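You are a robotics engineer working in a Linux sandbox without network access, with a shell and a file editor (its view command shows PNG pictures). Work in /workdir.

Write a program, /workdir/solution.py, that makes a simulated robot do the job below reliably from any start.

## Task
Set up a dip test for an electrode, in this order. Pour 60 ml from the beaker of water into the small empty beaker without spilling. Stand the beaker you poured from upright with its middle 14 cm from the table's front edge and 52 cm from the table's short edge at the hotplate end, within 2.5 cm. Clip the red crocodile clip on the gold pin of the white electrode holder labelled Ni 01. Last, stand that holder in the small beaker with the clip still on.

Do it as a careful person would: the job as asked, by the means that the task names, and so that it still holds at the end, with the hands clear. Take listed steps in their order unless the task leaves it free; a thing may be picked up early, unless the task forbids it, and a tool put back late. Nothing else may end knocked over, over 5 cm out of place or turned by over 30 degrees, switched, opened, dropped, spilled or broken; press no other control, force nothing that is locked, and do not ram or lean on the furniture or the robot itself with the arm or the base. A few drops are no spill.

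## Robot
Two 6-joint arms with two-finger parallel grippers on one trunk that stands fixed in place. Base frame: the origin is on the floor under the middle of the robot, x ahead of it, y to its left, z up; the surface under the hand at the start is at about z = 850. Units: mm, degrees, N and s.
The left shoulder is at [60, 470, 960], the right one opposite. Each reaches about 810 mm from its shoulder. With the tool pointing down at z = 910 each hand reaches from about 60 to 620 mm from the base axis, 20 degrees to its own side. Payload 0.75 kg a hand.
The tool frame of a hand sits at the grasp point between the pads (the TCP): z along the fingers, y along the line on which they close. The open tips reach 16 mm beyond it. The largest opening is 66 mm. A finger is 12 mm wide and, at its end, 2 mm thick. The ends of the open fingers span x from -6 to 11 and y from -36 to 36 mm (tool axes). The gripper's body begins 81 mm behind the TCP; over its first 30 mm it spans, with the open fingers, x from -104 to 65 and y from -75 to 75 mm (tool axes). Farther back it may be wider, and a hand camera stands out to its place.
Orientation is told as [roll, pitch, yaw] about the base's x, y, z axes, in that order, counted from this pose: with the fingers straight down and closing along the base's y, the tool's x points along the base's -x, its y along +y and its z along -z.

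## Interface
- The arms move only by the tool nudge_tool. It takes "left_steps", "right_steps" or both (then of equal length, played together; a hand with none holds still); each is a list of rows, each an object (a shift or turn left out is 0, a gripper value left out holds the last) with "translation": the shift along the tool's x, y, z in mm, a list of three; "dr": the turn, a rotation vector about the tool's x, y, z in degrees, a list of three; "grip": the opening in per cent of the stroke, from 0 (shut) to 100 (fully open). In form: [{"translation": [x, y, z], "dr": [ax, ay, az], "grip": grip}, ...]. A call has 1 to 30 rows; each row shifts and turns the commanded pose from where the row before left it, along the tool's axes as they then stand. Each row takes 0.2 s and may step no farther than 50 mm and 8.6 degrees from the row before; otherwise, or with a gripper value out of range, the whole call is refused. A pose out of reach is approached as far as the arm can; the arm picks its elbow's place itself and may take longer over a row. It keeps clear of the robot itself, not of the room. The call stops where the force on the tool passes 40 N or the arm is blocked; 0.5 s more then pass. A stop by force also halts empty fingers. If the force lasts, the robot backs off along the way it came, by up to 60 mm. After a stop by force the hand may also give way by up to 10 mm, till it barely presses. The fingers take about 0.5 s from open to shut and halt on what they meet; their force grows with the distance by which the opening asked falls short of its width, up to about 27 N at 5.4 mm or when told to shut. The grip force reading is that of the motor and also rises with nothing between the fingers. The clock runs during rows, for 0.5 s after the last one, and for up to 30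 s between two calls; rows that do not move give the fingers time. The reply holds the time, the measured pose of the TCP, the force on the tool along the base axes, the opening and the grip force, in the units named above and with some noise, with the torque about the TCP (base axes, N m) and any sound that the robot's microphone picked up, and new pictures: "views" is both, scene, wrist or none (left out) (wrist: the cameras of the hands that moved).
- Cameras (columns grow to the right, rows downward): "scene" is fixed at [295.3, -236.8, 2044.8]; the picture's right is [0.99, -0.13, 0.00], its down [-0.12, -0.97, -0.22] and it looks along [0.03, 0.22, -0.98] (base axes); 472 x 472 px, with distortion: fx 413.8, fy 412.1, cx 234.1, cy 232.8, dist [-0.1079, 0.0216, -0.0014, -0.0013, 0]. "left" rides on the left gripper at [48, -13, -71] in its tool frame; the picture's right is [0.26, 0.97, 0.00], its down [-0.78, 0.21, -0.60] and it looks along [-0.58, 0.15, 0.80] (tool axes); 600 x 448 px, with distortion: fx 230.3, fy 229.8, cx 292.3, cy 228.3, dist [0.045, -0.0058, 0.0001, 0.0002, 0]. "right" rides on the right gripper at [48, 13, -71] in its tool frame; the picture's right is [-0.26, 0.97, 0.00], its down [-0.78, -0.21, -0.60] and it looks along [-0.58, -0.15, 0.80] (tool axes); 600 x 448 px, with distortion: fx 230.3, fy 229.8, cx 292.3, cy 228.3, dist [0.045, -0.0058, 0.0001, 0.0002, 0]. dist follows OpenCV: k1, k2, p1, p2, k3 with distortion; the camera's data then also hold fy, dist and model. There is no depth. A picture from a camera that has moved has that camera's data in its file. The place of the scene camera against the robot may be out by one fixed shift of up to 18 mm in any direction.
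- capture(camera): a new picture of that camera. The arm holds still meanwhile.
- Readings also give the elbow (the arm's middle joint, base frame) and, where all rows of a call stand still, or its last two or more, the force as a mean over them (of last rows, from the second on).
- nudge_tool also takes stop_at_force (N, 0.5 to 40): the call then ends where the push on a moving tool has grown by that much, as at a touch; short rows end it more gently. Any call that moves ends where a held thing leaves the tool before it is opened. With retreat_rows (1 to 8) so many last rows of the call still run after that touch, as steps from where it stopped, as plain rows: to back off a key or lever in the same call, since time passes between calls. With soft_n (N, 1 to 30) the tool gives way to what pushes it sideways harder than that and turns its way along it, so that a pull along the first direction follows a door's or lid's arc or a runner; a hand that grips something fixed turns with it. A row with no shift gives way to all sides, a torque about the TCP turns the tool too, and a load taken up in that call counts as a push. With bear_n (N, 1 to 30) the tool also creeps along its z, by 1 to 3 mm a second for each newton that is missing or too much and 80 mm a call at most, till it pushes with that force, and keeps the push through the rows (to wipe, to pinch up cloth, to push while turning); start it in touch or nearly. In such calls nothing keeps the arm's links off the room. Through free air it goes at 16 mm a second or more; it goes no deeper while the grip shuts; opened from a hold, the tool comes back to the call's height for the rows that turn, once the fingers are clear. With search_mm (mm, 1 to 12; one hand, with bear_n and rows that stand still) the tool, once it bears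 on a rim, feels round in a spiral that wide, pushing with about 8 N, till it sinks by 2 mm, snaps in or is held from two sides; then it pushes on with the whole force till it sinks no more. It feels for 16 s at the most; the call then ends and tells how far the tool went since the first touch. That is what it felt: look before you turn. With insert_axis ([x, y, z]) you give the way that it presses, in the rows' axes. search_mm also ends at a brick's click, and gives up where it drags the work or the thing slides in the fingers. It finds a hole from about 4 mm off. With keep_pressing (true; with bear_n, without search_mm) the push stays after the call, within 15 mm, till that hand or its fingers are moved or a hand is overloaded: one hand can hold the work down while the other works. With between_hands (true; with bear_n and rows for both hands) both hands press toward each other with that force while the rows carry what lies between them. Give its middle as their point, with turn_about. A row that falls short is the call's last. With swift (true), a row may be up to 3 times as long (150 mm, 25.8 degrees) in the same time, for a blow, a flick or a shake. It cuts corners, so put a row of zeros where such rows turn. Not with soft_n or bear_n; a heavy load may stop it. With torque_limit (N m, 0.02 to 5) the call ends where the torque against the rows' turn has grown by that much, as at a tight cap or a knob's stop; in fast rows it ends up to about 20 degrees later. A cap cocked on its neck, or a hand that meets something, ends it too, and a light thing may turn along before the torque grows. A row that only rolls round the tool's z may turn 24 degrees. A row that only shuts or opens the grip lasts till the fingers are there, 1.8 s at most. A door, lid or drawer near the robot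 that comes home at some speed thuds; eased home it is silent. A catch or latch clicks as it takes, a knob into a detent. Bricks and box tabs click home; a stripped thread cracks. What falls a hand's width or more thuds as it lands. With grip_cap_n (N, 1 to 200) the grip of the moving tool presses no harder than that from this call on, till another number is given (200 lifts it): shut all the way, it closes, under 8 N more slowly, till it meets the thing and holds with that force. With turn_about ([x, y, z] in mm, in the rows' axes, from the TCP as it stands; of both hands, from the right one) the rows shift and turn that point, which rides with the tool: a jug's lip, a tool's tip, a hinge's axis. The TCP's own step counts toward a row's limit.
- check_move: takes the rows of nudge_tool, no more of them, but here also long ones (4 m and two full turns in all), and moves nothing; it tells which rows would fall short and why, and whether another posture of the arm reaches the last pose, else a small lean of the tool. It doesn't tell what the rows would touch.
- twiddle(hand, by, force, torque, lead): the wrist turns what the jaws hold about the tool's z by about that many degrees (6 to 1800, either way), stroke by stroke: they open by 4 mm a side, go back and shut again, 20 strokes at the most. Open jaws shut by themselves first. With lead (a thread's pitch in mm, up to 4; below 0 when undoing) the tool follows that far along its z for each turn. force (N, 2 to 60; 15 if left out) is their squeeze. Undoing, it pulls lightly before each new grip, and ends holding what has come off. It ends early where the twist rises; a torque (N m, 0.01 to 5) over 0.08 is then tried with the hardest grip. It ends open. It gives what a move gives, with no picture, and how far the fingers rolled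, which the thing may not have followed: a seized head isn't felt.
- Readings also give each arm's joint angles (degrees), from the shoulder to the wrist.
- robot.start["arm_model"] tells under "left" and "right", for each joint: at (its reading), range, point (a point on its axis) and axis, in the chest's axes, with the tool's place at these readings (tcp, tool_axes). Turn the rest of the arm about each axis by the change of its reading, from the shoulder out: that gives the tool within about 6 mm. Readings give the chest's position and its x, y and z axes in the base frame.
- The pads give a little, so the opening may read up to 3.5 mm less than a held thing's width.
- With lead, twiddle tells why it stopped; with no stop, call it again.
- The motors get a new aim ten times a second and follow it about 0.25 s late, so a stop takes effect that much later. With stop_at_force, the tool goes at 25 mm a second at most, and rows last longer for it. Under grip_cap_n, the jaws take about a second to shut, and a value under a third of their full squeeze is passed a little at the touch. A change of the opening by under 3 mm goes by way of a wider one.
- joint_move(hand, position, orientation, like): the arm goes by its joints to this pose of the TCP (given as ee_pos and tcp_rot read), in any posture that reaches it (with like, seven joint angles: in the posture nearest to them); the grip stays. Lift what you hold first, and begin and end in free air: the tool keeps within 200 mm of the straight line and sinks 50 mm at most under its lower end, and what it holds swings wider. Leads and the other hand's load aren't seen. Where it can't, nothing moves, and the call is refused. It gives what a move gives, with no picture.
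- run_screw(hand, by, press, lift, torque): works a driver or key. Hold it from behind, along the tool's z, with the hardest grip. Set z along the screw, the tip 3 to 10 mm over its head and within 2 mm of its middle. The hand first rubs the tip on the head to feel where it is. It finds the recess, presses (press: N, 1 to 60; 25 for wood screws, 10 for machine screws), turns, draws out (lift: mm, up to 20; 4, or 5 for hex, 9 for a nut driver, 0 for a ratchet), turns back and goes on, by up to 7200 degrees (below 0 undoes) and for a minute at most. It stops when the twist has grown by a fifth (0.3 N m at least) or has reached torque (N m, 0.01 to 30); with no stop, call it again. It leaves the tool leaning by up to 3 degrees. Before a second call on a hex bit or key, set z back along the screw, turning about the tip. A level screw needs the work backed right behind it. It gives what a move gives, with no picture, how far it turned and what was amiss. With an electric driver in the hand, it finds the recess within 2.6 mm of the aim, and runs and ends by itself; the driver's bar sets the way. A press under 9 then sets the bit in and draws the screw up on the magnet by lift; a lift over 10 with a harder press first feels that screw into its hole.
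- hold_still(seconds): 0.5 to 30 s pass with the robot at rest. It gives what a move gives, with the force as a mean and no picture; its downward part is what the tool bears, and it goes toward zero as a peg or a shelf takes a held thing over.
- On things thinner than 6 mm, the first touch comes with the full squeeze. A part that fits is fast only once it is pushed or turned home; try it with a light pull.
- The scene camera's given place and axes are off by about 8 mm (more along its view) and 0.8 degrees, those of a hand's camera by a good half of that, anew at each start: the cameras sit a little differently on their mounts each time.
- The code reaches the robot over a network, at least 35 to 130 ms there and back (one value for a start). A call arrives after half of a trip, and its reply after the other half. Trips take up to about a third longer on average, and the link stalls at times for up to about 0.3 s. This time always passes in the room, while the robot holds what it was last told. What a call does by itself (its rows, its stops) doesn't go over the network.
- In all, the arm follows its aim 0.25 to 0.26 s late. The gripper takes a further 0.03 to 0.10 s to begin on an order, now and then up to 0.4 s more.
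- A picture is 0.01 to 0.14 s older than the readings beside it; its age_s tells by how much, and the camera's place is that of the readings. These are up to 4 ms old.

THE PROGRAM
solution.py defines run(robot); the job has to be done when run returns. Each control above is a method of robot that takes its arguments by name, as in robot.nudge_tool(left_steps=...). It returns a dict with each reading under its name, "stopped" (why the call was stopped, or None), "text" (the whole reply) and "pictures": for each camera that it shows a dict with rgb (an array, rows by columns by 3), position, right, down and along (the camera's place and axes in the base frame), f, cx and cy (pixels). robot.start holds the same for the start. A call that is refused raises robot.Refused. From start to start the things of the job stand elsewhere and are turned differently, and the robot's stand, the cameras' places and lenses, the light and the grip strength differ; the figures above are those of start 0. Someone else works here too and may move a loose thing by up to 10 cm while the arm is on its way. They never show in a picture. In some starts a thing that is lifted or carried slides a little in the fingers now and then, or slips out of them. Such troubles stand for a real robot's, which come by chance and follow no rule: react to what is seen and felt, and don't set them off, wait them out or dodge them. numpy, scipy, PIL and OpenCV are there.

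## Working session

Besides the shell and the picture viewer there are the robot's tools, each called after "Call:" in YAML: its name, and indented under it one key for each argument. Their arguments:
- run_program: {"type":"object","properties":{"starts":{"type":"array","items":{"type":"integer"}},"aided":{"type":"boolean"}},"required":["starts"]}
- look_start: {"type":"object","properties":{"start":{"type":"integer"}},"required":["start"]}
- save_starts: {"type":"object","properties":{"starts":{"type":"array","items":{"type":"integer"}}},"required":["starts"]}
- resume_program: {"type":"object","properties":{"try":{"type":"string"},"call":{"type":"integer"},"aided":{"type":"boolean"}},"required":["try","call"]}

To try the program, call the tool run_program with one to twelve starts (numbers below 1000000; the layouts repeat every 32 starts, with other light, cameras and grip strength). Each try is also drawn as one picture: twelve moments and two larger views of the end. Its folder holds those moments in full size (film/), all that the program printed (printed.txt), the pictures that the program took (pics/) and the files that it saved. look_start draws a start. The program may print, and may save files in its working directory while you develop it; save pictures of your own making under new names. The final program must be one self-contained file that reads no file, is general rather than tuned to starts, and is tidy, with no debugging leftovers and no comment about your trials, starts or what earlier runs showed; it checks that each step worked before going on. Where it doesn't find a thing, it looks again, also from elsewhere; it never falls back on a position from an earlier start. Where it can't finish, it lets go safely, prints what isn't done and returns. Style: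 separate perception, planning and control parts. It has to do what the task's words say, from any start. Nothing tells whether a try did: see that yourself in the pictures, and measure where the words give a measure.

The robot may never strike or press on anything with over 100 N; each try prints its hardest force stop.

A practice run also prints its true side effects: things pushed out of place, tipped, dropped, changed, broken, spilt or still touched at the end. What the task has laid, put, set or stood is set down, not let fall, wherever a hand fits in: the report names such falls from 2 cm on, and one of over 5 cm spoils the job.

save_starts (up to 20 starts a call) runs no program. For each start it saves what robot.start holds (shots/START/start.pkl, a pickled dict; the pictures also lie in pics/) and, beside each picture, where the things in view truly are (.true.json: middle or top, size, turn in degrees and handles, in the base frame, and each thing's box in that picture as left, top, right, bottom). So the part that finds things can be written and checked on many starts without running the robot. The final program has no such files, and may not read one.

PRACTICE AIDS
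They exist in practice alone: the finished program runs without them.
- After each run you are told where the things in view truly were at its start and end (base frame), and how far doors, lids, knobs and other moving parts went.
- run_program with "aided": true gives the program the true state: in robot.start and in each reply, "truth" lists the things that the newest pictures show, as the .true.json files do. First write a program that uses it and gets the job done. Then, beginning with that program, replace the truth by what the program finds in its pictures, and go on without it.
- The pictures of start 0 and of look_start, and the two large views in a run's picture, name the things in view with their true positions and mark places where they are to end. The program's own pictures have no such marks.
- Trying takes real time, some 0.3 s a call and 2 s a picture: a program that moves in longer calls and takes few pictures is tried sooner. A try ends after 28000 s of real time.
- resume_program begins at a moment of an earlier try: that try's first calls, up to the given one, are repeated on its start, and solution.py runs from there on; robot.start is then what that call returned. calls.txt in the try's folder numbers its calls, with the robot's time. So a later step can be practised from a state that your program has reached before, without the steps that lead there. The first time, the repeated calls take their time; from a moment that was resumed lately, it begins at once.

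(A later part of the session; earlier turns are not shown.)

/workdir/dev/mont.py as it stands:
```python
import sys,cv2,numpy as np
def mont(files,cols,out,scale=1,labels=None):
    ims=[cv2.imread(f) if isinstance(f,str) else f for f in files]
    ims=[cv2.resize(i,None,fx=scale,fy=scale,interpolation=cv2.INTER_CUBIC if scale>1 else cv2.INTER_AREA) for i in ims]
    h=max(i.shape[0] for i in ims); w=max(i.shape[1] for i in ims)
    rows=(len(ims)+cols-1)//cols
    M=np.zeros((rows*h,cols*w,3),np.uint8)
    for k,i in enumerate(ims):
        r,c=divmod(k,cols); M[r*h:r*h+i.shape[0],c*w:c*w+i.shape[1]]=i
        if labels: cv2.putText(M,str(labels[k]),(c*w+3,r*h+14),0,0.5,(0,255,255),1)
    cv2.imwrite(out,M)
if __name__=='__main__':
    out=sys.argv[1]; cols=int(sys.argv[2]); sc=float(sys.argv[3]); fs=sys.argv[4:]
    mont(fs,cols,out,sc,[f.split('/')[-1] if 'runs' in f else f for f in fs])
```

View /workdir/view/a.png

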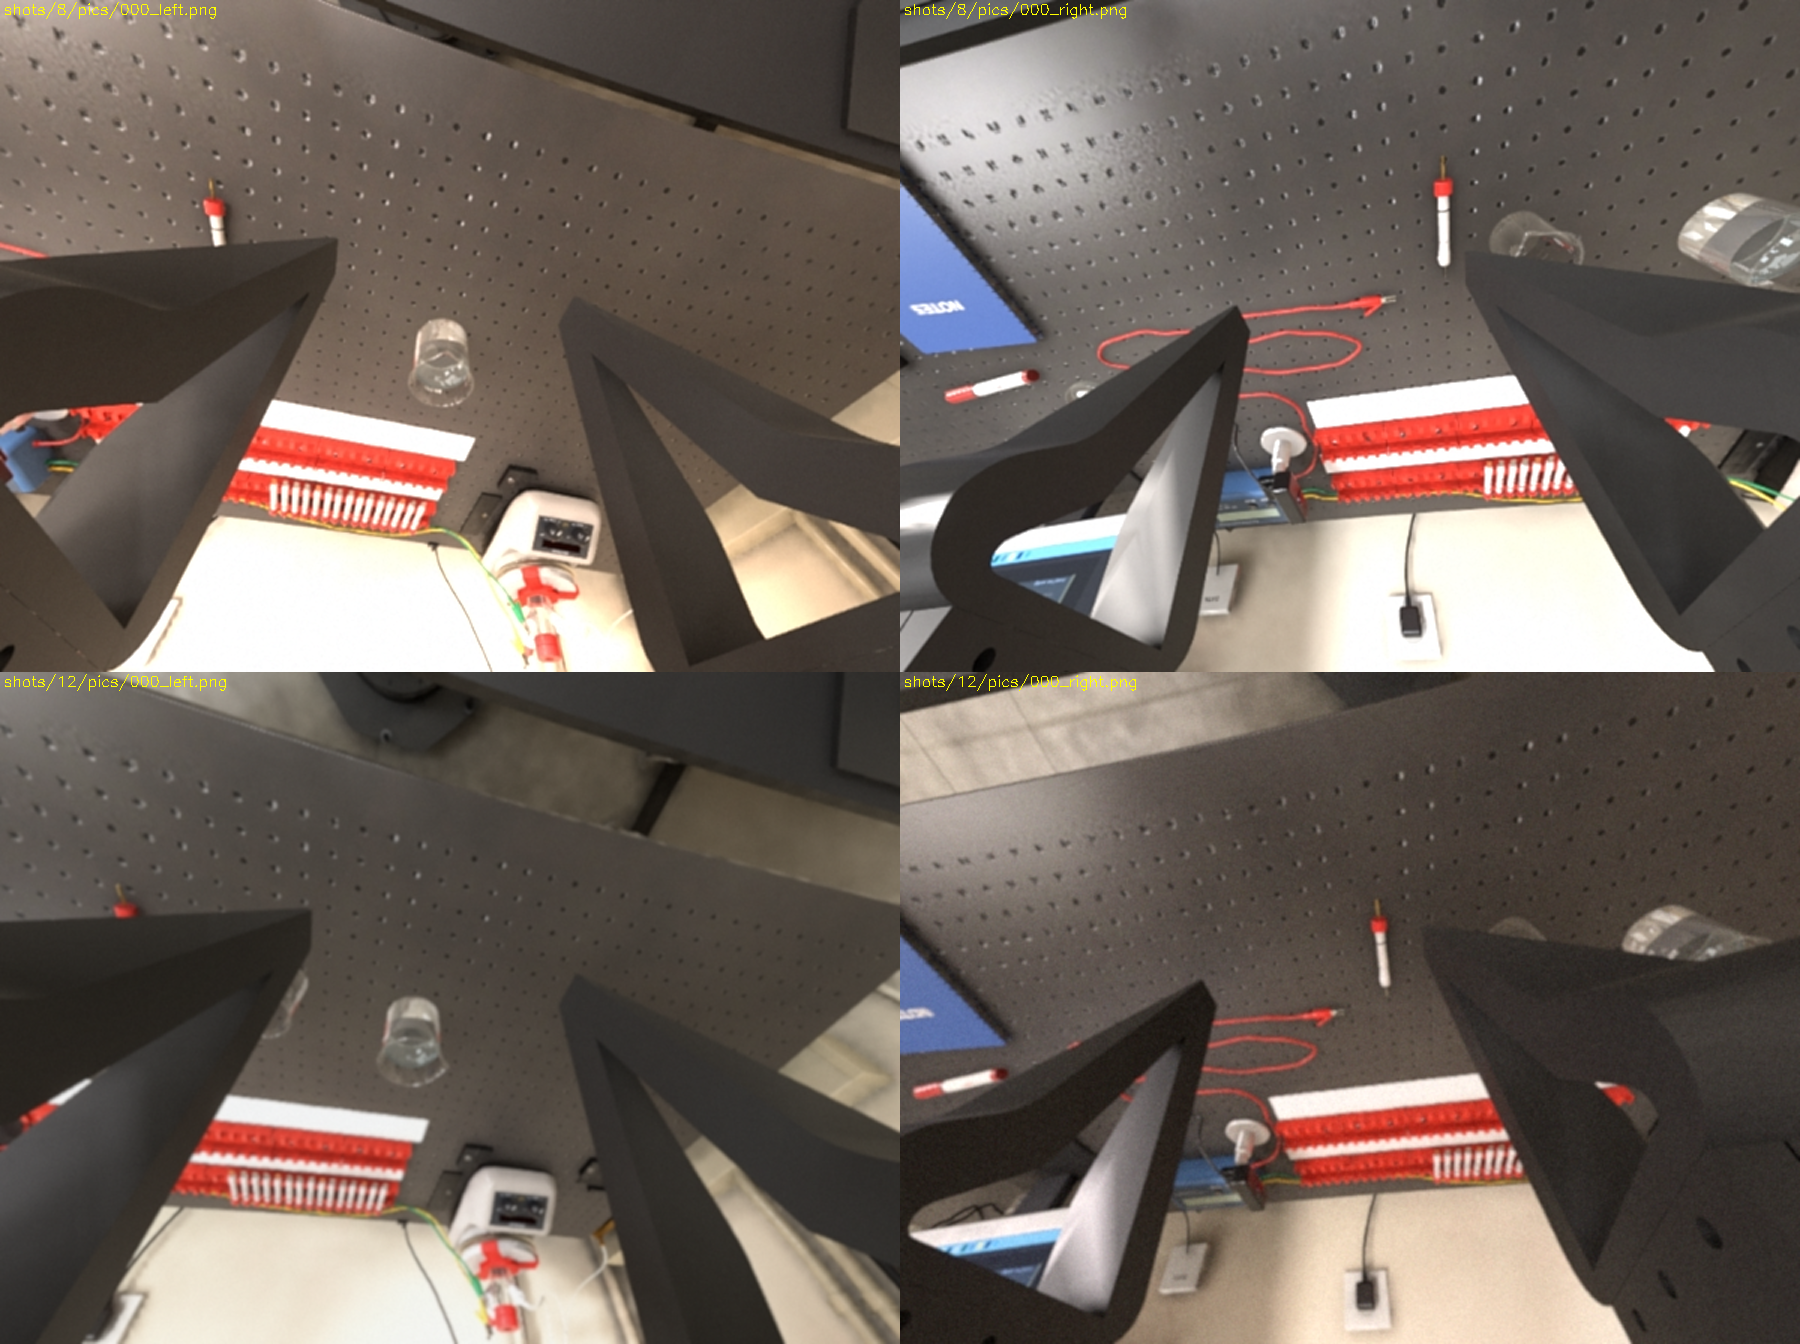

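View /workdir/view/b.png

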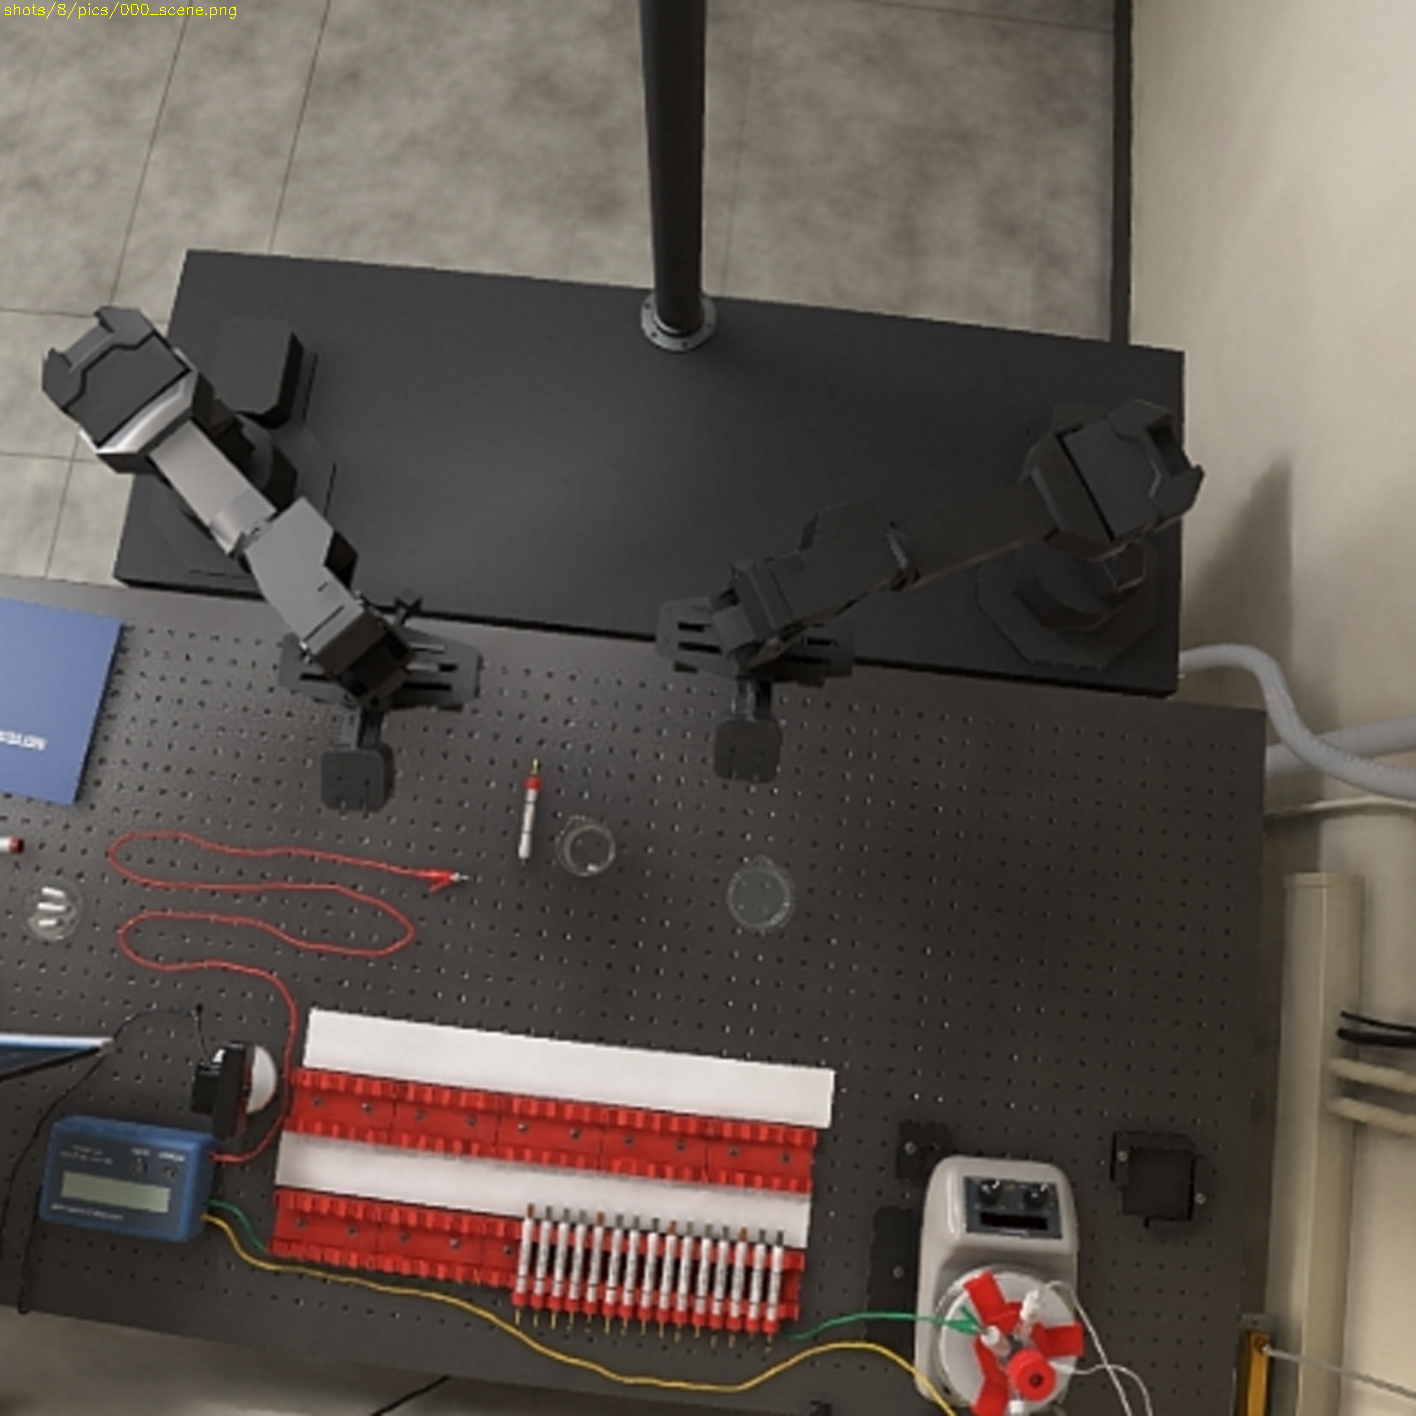

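```bash
cd /workdir; cat > dev/lib0.py <<'E'
import numpy as np, cv2, pickle, math
from scipy.spatial.transform import Rotation as Rot
np.set_printoptions(precision=2,suppress=True,linewidth=160)
R0=np.diag([-1.,1,-1])
def rpy2R(r): return Rot.from_euler('xyz',r,degrees=True).as_matrix()@R0
def R2rpy(R): return Rot.from_matrix(R@R0).as_euler('xyz',degrees=True)
def rv(v): return Rot.from_rotvec(v,degrees=True).as_matrix()
LOG=[]
class Arm:
    def __init__(s,robot,side):
        s.r=robot; s.side=side; s.last=robot.start
        s.p=np.array(robot.start[side+'_ee_pos']); s.R=rpy2R(robot.start[side+'_tcp_rot'])
    def show(s,tag):
        d=s.last; h=s.side
        print(tag,h,'t',d['t'],'cmd',s.p,R2rpy(s.R),'meas',d[h+'_ee_pos'],d[h+'_tcp_rot'],'F',d[h+'_wrist_force'],'g',d[h+'_grip_width'],d[h+'_grasp_force'],'q',d[h+'_joint angles'],d['stopped'])
    def jm(s,p,rpy,**k):
        s.last=s.r.joint_move(hand=s.side,position=[float(x) for x in p],orientation=[float(x) for x in rpy],**k)
        s.p=np.array(p,float); s.R=rpy2R(rpy); s.show('jm')
    def go(s,p=None,R=None,grip=None,step=30,rstep=7,**k):
        p=s.p if p is None else np.array(p,float); R=s.R if R is None else R
        w=Rot.from_matrix(s.R.T@R).as_rotvec(degrees=True)
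        n=int(max(1,math.ceil(np.linalg.norm(p-s.p)/step),math.ceil(np.linalg.norm(w)/rstep)))
        rows=[];Rc=s.R
        for i in range(n):
            row={'translation':(Rc.T@(p-s.p)/n).tolist(),'dr':(w/n).tolist()}
            if grip is not None: row['grip']=grip
            rows.append(row); Rc=Rc@rv(w/n)
        for i in range(0,n,30):
            s.last=s.r.nudge_tool(**{s.side+'_steps':rows[i:i+30]},**k)
        s.p=p;s.R=R; s.show('go')
    def pic(s,cam=None,tag=''):
        d=s.r.capture(camera=cam or s.side); d['tag']=tag; LOG.append(d); return d
def dump(name='log.pkl'): pickle.dump(LOG,open(name,'wb'))
E
cat > dev/e1.py <<'E'
def run(robot):
    print(robot.start.get('truth'))
    L=Arm(robot,'left');R=Arm(robot,'right')
    R.go(R.p+[0,0,0]); R.go(R.p+[0,0,0]);R.go(R.p+[0,0,10]);R.go(R.p+[0,0,-10])
    d=R.pic(); print(d.keys()); print(d['text']); print(d.get('truth'))
    R.jm([471,-171,920],[0,0,0]); R.pic()
    R.go([471,-171,890]); R.pic()
    R.go([471,-171,920],rpy2R([0,0,90])); R.pic()
    R.go([471,-171,890]); R.pic()
    R.go([471,-171,960],rpy2R([0,0,0]))
    R.go([360,-90,960]); R.pic()
    R.go([360,-90,895]); R.pic()
    R.go([390,-90,960],grip=0); R.pic()
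    R.go([300,-250,1050],grip=100)
    L.jm([454,157,990],[0,0,0]); L.pic()
    L.go([422,42,980]); L.pic()
    L.go([422,150,1050])
    L.jm([400,240,1000],[0,-50,-55]); L.pic()
    L.go([400,240,930]); L.pic()
    L.go([400,240,1000])
    L.pic('scene')
    dump()
E
cat dev/lib0.py dev/e1.py > solution.py
```

```text
(no output)
```

Call:
run_program:
  starts: [0]
  aided: true

```text
start 0: the program ran to its end; ended at 27 s after 32 calls; force stops 0; side effects: none; picture: runs/004_start0/film.png
truly, at the start (base frame, mm): rinse beaker middle [454.0, 157.0, 892.0], turned -161.0 degrees; small beaker middle [422.0, 42.0, 886.0], turned 31.0 degrees; optical table front edge top [325.0, 80.0, 850.0], turned -90.0 degrees; red crocodile clip middle [471.0, -171.0, 855.0], turned 0.0 degrees; electrode holder middle [391.0, -90.0, 856.0], turned -90.0 degrees
truly, at the end (base frame, mm): rinse beaker middle [454.0, 157.0, 892.0], turned -161.0 degrees; small beaker middle [422.0, 42.0, 886.0], turned 31.0 degrees; optical table front edge top [325.0, 80.0, 850.0], turned -90.0 degrees; red crocodile clip middle [471.0, -171.0, 855.0], turned 0.0 degrees; electrode holder middle [391.0, -90.0, 856.0], turned -90.0 degrees; red lead middle [545.0, -362.0, 852.0]; stirring speed knob middle [711.0, 407.0, 922.0], turned to 0.0 degrees (shut 0.0, open 280.0); heat knob middle [711.0, 453.0, 922.0], turned to 0.0 degrees (shut 0.0, open 280.0); paper strip middle [648.0, -18.0, 850.0], its own corners [[619.0, 254.0, 850.0], [618.0, -291.0, 850.0], [676.0, -291.0, 850.0], [677.0, 254.0, 850.0]], 100% lying open; webcam middle [689.0, -348.0, 909.0], turned -90.0 degrees; notebook middle [330.0, -645.0, 856.0], turned -94.0 degrees;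 green crocodile clip middle [814.0, 378.0, 998.0], turned -90.0 degrees; medium stir bar middle [534.0, -585.0, 858.0], turned -96.0 degrees
truly, parts that move: potentiostat power button slides from 0 (shut) to 2 (open) mm: -0 at the start, -0 to -0 on the way, -0 at the end; potentiostat run button slides from 0 (shut) to 2 (open) mm: -0 at the start, -0 to -0 on the way, -0 at the end; stirring speed knob turns from 0 (shut) to 280 (open) degrees: 0 at the start, 0 to 0 on the way, 0 at the end; heat knob turns from 0 (shut) to 280 (open) degrees: 0 at the start, 0 to 0 on the way, 0 at the end
3.2, 0.0, 68.2, 0.0, 78.9, 36.2] None
go right t 5.3 cmd [ 471. -171.  890.] [0. 0. 0.] meas [469.0, -170.7, 888.7] [-0.3, 0.4, -0.1] F [2.3, 2.4, 6.1] g 66.0 0.0 q [36.2, 34.9, 0.0, 71.3, 0.0, 74.3, 36.2] None
go right t 8.5 cmd [ 471. -171.  920.] [ 0.  0. 90.] meas [467.4, -173.2, 901.7] [1.8, 1.4, 89.4] F [-9.3, -8.0, -5.2] g 66.0 0.1 q [36.1, 34.9, 0.0, 68.8, 0.0, 78.7, -53.3] None
go right t 9.3 cmd [ 471. -171.  890.] [ 0.  0. 90.] meas [470.2, -171.0, 889.9] [0.5, 0.3, 89.8] F [2.3, 2.3, 6.4] g 66.0 0.1 q [36.1, 35.1, 0.0, 70.7, 0.0, 74.8, -53.7] None
go right t 12.5 cmd [ 471. -171.  960.] [0. 0. 0.] meas [468.8, -172.5, 931.6] [-2.1, 2.8, 0.4] F [1.5, 0.6, -7.9] g 66.0 0.0 q [36.1, 35.0, 0.0, 62.9, 0.0, 85.8, 35.6] None
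go right t 14.1 cmd [360. -90. 960.] [0. 0. 0.] meas [361.4, -91.0, 937.1] [-2.2, 1.7, 0.1] F [17.1, 19.4, 1.8] g 66.0 0.0 q [51.5, 29.4, 0.0, 71.3, 0.0, 82.2, 51.4] None
go right t 15.3 cmd [360. -90. 895.] [0. 0. 0.] meas [360.5, -91.2, 894.4] [-0.3, 0.2, 0.1] F [3.4, 3.7, 5.5] g 66.0 0.0 q [51.6, 29.8, 0.0, 78.9, 0.0, 71.6, 51.4] None
go right t 16.5 cmd [390. -90. 960.] [0. 0. 0.] meas [386.0, -91.3, 952.4] [-0.5, 0.4, 0.1] F [-15.0, -16.5, -3.9] g 0.0 21.5 q [49.2, 30.6, 0.0, 66.2, 0.0, 83.8, 49.1] None
go right t 18.5 cmd [ 300. -250. 1050.] [0. 0. 0.] meas [302.9, -246.4, 1040.1] [-1.1, 1.1, 0.1] F [11.2, 11.5, 3.7] g 65.5 0.0 q [42.7, -4.4, 0.0, 98.9, 0.0, 87.0, 42.5] None
jm left t 19.7 cmd [454. 157. 990.] [0. 0. 0.] meas [449.5, 157.7, 983.6] [0.8, 1.1, 0.0] F [-16.8, 12.6, -4.8] g 66.0 0.1 q [38.7, 30.6, 0.0, 60.3, 0.1, 90.5, 38.7] None
go left t 21.1 cmd [422.  42. 980.] [0. 0. 0.] meas [421.2, 45.7, 971.4] [0.7, 0.6, -0.1] F [-17.5, 21.0, -7.1] g 66.0 0.0 q [49.6, 49.7, 0.0, 28.2, 0.0, 103.1, 49.5] None
go left t 22.7 cmd [ 422.  150. 1050.] [0. 0. 0.] meas [423.2, 145.8, 1029.6] [1.3, 1.6, 0.1] F [16.9, -15.8, 6.0] g 66.0 0.1 q [41.7, 28.7, 0.0, 54.8, 0.1, 98.7, 41.7] None
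jm left t 24.9 cmd [ 400.  240. 1000.] [  0. -50. -55.] meas [399.5, 238.3, 988.7] [-1.3, -48.6, -54.6] F [12.0, -5.9, 0.0] g 66.0 0.0 q [22.7, -8.4, 0.0, 127.2, 56.2, 30.0, -75.0] None
go left t 26.1 cmd [400. 240. 930.] [  0. -50. -55.] meas [398.2, 240.0, 930.6] [0.2, -50.1, -55.7] F [2.2, 0.7, 5.0] g 66.0 0.1 q [22.5, -1.7, 0.0, 134.2, 84.8, 24.7, -107.0] None
go left t 27.4 cmd [ 400.  240. 1000.] [  0. -50. -55.] meas [399.1, 241.3, 984.1] [-1.7, -48.1, -53.4] F [0.6, -0.1, -8.4] g 66.0 0.0 q [22.6, -8.4, 0.0, 127.9, 56.0, 29.3, -74.3] None
```

```bash
cd /workdir; ls runs/004_start0 runs/004_start0/pics; head -c 5000 runs/004_start0/printed.txt | tail -c 4200; head -20 runs/004_start0/calls.txt | cut -c1-200
```

```text
runs/004_start0:
calls.txt
film
film.png
log.pkl
pics
printed.txt
solution.py

runs/004_start0/pics:
000_left.json
000_left.png
000_right.json
000_right.png
000_scene.json
000_scene.png
005_right.json
005_right.png
007_right.json
007_right.png
010_right.json
010_right.png
012_right.json
012_right.png
014_right.json
014_right.png
018_right.json
018_right.png
020_right.json
020_right.png
022_right.json
022_right.png
026_left.json
026_left.png
028_left.json
028_left.png
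032_left.json
032_left.png
034_left.json
034_left.png
036_scene.json
036_scene.png
 118.0], 'yaw': -90.0, 'tilt': 88, 'foot_top_z': [847.0, 866.0]}]
go right t 0.8 cmd [ 273.4  -97.8 1126.3] [-0.6  0.3  0. ] meas [273.4, -97.7, 1126.3] [-0.6, 0.3, 0.0] F [0.5, 1.7, 1.9] g 66.0 0.0 q [60.2, 17.7, 0.0, 53.2, 0.0, 109.8, 60.1] None
go right t 1.5 cmd [ 273.4  -97.8 1126.3] [-0.6  0.3  0. ] meas [273.4, -97.7, 1126.3] [-0.6, 0.3, 0.0] F [0.6, 2.2, -0.1] g 66.0 0.1 q [60.2, 17.7, 0.0, 53.2, 0.0, 109.8, 60.1] None
go right t 2.3 cmd [ 273.4  -97.8 1136.3] [-0.6  0.3  0. ] meas [272.1, -100.0, 1139.5] [-0.2, 0.1, 0.0] F [-11.0, -20.2, -15.6] g 66.0 0.0 q [60.2, 17.9, 0.0, 50.2, 0.0, 112.2, 60.1] None
go right t 3.0 cmd [ 273.4  -97.8 1126.3] [-0.6  0.3  0. ] meas [273.7, -97.4, 1125.3] [-0.8, 0.4, 0.0] F [7.1, 13.8, 10.9] g 66.0 0.1 q [60.2, 18.0, 0.0, 52.9, 0.0, 110.1, 60.1] None
dict_keys(['stopped', 'text', 'taken', 'truth', 'pictures', 'tag'])
taken
[{'name': 'rinse beaker', 'centre': [454.0, 157.0, 892.0], 'size': [67.0, 65.0, 84.0], 'yaw': -161.0, 'tilt': 0, 'foot_top_z': [850.0, 934.0]}, {'name': 'small beaker', 'centre': [422.0, 42.0, 886.0], 'size': [56.0, 54.0, 71.0], 'yaw': 31.0, 'tilt': 0, 'foot_top_z': [850.0, 921.0]}, {'name': 'optical table front edge', 'top': [325.0, 80.0, 850.0], 'size': [1120.0, 250.0], 'yaw': -90.0}, {'name': 'red crocodile clip', 'centre': [471.0, -171.0, 855.0], 'size': [23.0, 11.0, 52.0], 'yaw': 0.0, 'tilt': 90, 'foot_top_z': [850.0, 861.0]}, {'name': 'electrode holder', 'centre': [391.0, -90.0, 856.0], 'size': [15.0, 15.0, 118.0], 'yaw': -90.0, 'tilt': 88, 'foot_top_z': [847.0, 866.0]}]
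jm right t 4.5 cmd [ 471. -171.  920.] [0. 0. 0.] meas [469.0, -170.4, 918.9] [-0.2, 0.2, -0.1] F [-0.3, 0.7, 4.7] g 66.0 0.0 q [36.2, 33.2, 0.0, 68.2, 0.0, 78.9, 36.2] None
go right t 5.3 cmd [ 471. -171.  890.] [0. 0. 0.] meas [469.0, -170.7, 888.7] [-0.3, 0.4, -0.1] F [2.3, 2.4, 6.1] g 66.0 0.0 q [36.2, 34.9, 0.0, 71.3, 0.0, 74.3, 36.2] None
go right t 8.5 cmd [ 471. -171.  920.] [ 0.  0. 90.] meas [467.4, -173.2, 901.7] [1.8, 1.4, 89.4] F [-9.3, -8.0, -5.2] g 66.0 0.1 q [36.1, 34.9, 0.0, 68.8, 0.0, 78.7, -53.3] None
go right t 9.3 cmd [ 471. -171.  890.] [ 0.  0. 90.] meas [470.2, -171.0, 889.9] [0.5, 0.3, 89.8] F [2.3, 2.3, 6.4] g 66.0 0.1 q [36.1, 35.1, 0.0, 70.7, 0.0, 74.8, -53.7] None
go right t 12.5 cmd [ 471. -171.  960.] [0. 0. 0.] meas [468.8, -172.5, 931.6] [-2.1, 2.8, 0.4] F [1.5, 0.6, -7.9] g 66.0 0.0 q [36.1, 35.0, 0.0, 62.9, 0.0, 85.8, 35.6] None
go right t 14.1 cmd [360. -90. 960.] [0. 0. 0.] meas [361.4, -91.0, 937.1] [-2.2, 1.7, 0.1] F [17.1, 19.4, 1.8] g 66.0 0.0 q [51.5, 29.4, 0.0, 71.3, 0.0, 82.2, 51.4] None
go right t 15.3 cmd [360. -90. 895.] [0. 0. 0.] meas [360.5, -91.2, 894.4] [-0.3, 0.2, 0.1] F [3.4, 3.7, 5.5] g 66.0 0.0 q [51.6, 29.8, 0.0, 78.9, 0.0, 71.6, 51.4] None
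go right t 16.5 cmd [390. -90. 960.] [0. 0. 0.] meas [386.0, -91.3, 952.4] [-0.5, 0.4, 0.1] F [-15.0, -16.5, -3.9] g 0.0 21.5 q [49.2, 30.6, 0.0, 66.2, 0.0, 83.8, 49.1] None
go right t 18.5 cmd [ 300. -250. 1050.] [0. 0. 0.] meas [302.9, -246.4, 1040.1] [-1.1, 1.1, 0.1] F [11.2, 11.5, 3.7] g 65.5 0.0 q [42.7, -4.4, 0.0, 98.9, 0.0, 87.0, 42.5] None
jm left t 19.7 cmd [454. 157. 990.] [0. 0. 0.] meas [449.5, 157.7, 983.6] [0.8, 1.1, 0.0] F [-16.8, 12.6, -4.8] g 66.0 0.1 q [38.7, 30.6, 0.0, 60.3, 0.1, 90.5, 38.7] None
go left t 21.1 cmd [422.  42. 980.] [0. 0. 0.] meas [421.2, 45.7, 971.4] [0.7, 0.6, -0.1] F [-17.5, 21.0, -7.1] g 66.0 0.0 q [49.6, 49.7, 0.0, 28.2, 0.0, 103.1, 49.5] None
go left t 22.7 cmd [ 422.  150. 1050.] [0. 0. 0.] meas [423.2, 145.8, 1029.6] [1.3, 1.6, 0.1] F [16.9, -15.8, 6.0] g 66.0 0.1 q [41.7, 28.7, 0.0, 54.8, 0.1, 98.7, 41.7] None
jm left t 24.9 cmd [ 400.  240. 1000.] [  0. -50. -55.] meas [399.5, 238.3, 988.7] [-1.3, -48.6, -54.6] F [12.0, -5.9, 0.0] g 66.0 0.0 q [22.7, -8.4, 0.0, 127.2, 56.2, 30.0, -75.0] None
go left t 26.1 cmd [400. 240. 930.] [  0. -50. -55.] meas [398.2, 240.0, 930.6] [0.2, -50.1, -55.7] F [2.2, 0.7, 5.0] g 66.0 0.1 q [22.5, -1.7, 0.0, 134.2, 84.8, 24.7, -107.0] None
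go left t 27.4 cmd [ 400.  240. 1000.] [  0. -50. -55.] meas [399.1, 241.3, 984.1] [-1.7, -48.1, -53.4] F [0.6, -0.1, -8.4] g 66.0 0.0 q [22.6, -8.4, 0.0, 127.9, 56.0, 29.3, -74.3] None
1 0.8 s nudge_tool
2 1.5 s nudge_tool
3 2.3 s nudge_tool
4 3.0 s nudge_tool
5 3.1 s capture
6 4.5 s joint_move
7 4.5 s capture
8 5.3 s nudge_tool
9 5.3 s capture
10 8.5 s nudge_tool
11 8.5 s capture
12 9.3 s nudge_tool
13 9.3 s capture
14 12.5 s nudge_tool
15 14.1 s nudge_tool
16 14.1 s capture
17 15.3 s nudge_tool
18 15.3 s capture
19 16.5 s nudge_tool
20 16.5 s capture
```

```bash
cd /workdir; python3 dev/mont.py view/a.png 3 1 runs/004_start0/pics/{007,010,014,018,020,022}_right.png runs/004_start0/pics/{026,028,034}_left.png
```

```text
(no output)
```

View /workdir/view/a.png

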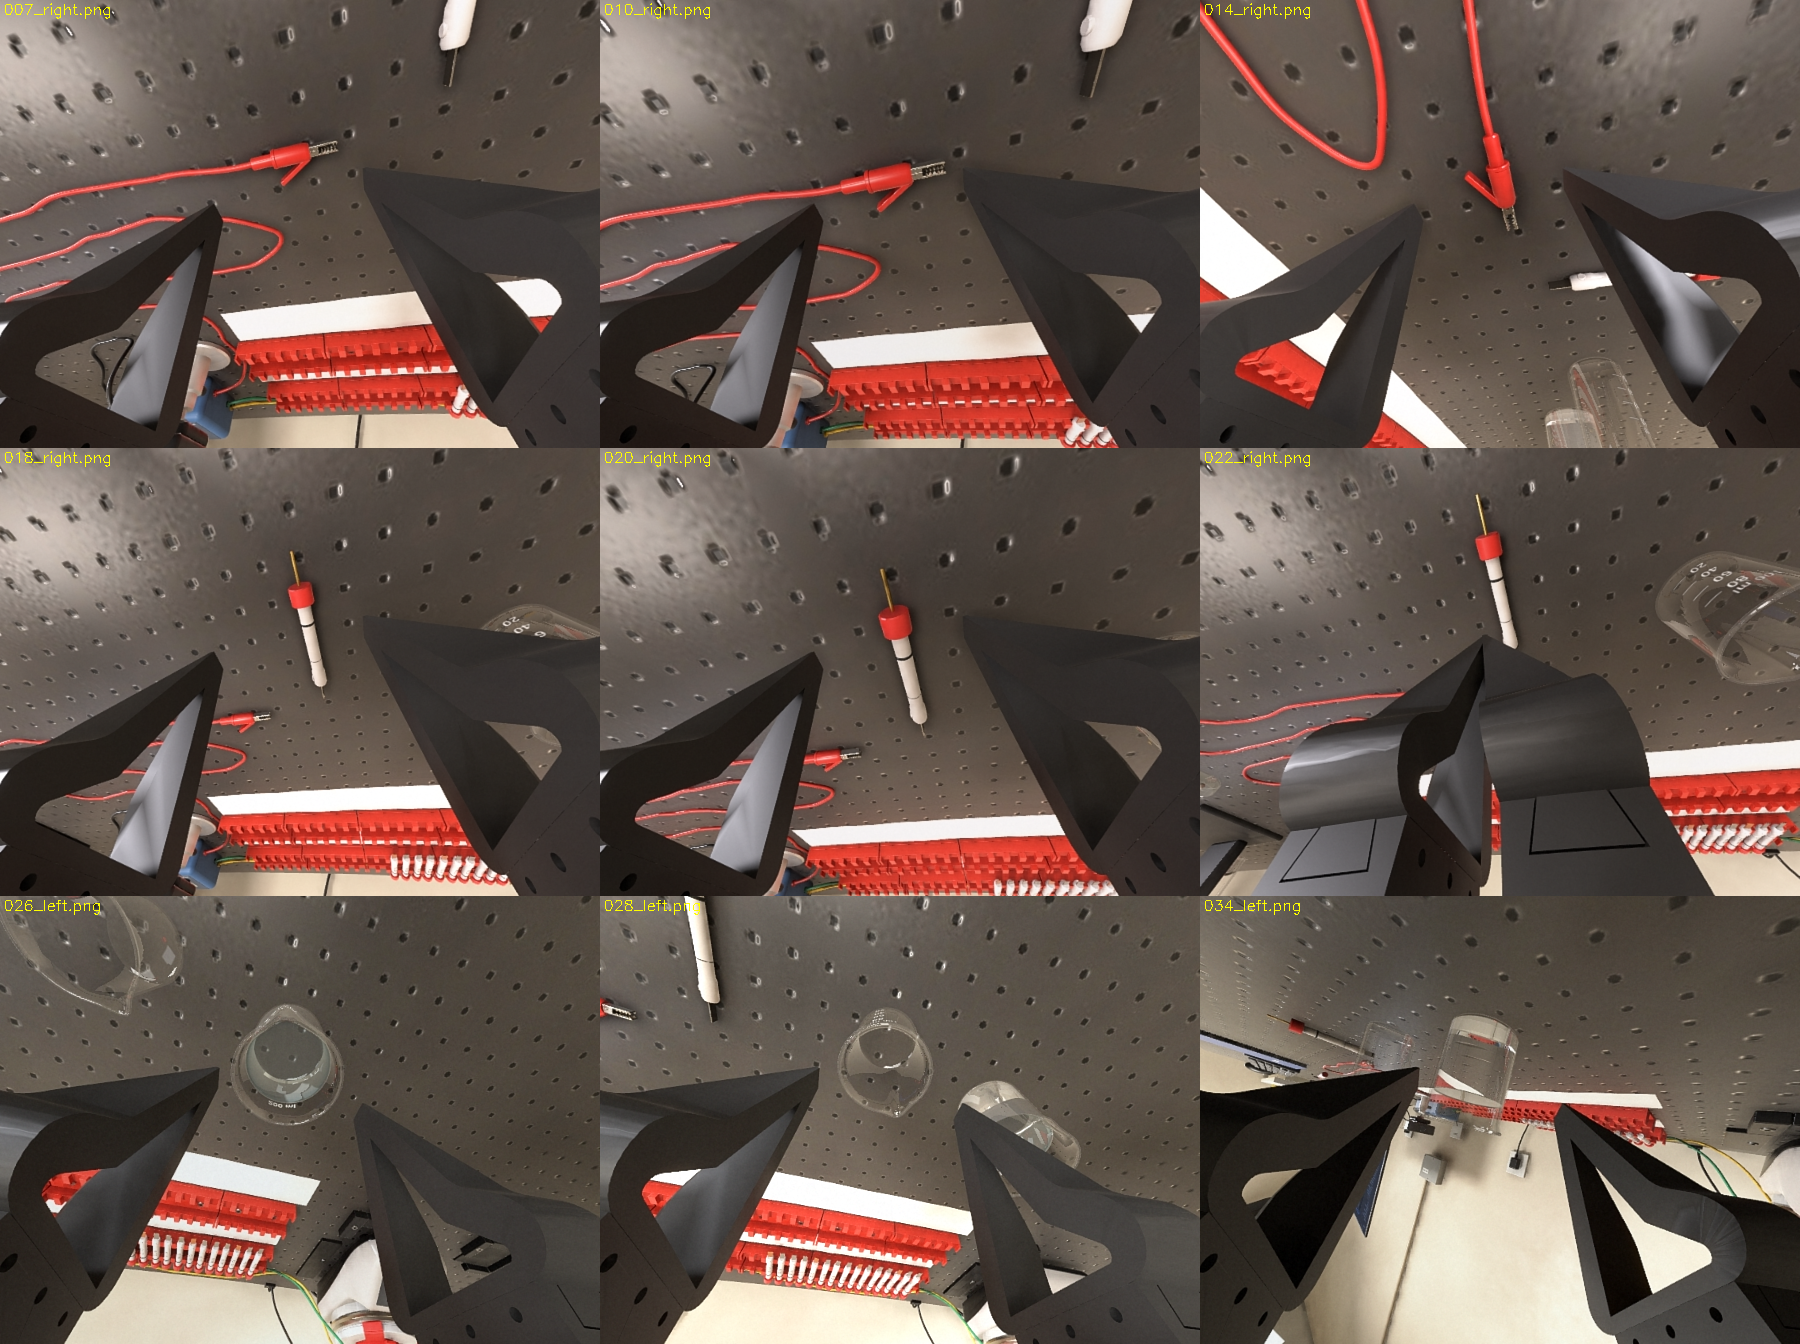

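```bash
cd /workdir; cat > dev/crop.py <<'E'
import sys,cv2
sys.path.insert(0,'dev')
from mont import mont
# out cols scale half file:x:y ...
out=sys.argv[1];cols=int(sys.argv[2]);sc=float(sys.argv[3]);h=int(sys.argv[4])
ims=[];lab=[]
for a in sys.argv[5:]:
    f,x,y=a.split(':');x=int(x);y=int(y);im=cv2.imread(f)
    im=cv2.copyMakeBorder(im,h,h,h,h,cv2.BORDER_CONSTANT)
    ims.append(im[y:y+2*h,x:x+2*h]);lab.append(f.split('/')[-1])
mont(ims,cols,out,sc,lab)
E
P=runs/004_start0/pics; python3 dev/crop.py view/a.png 3 4 70 $P/010_right.png:290:180 $P/014_right.png:295:180 $P/020_right.png:295:185 $P/026_left.png:288:170 $P/028_left.png:285:165 $P/034_left.png:270:175
```

```text
(no output)
```

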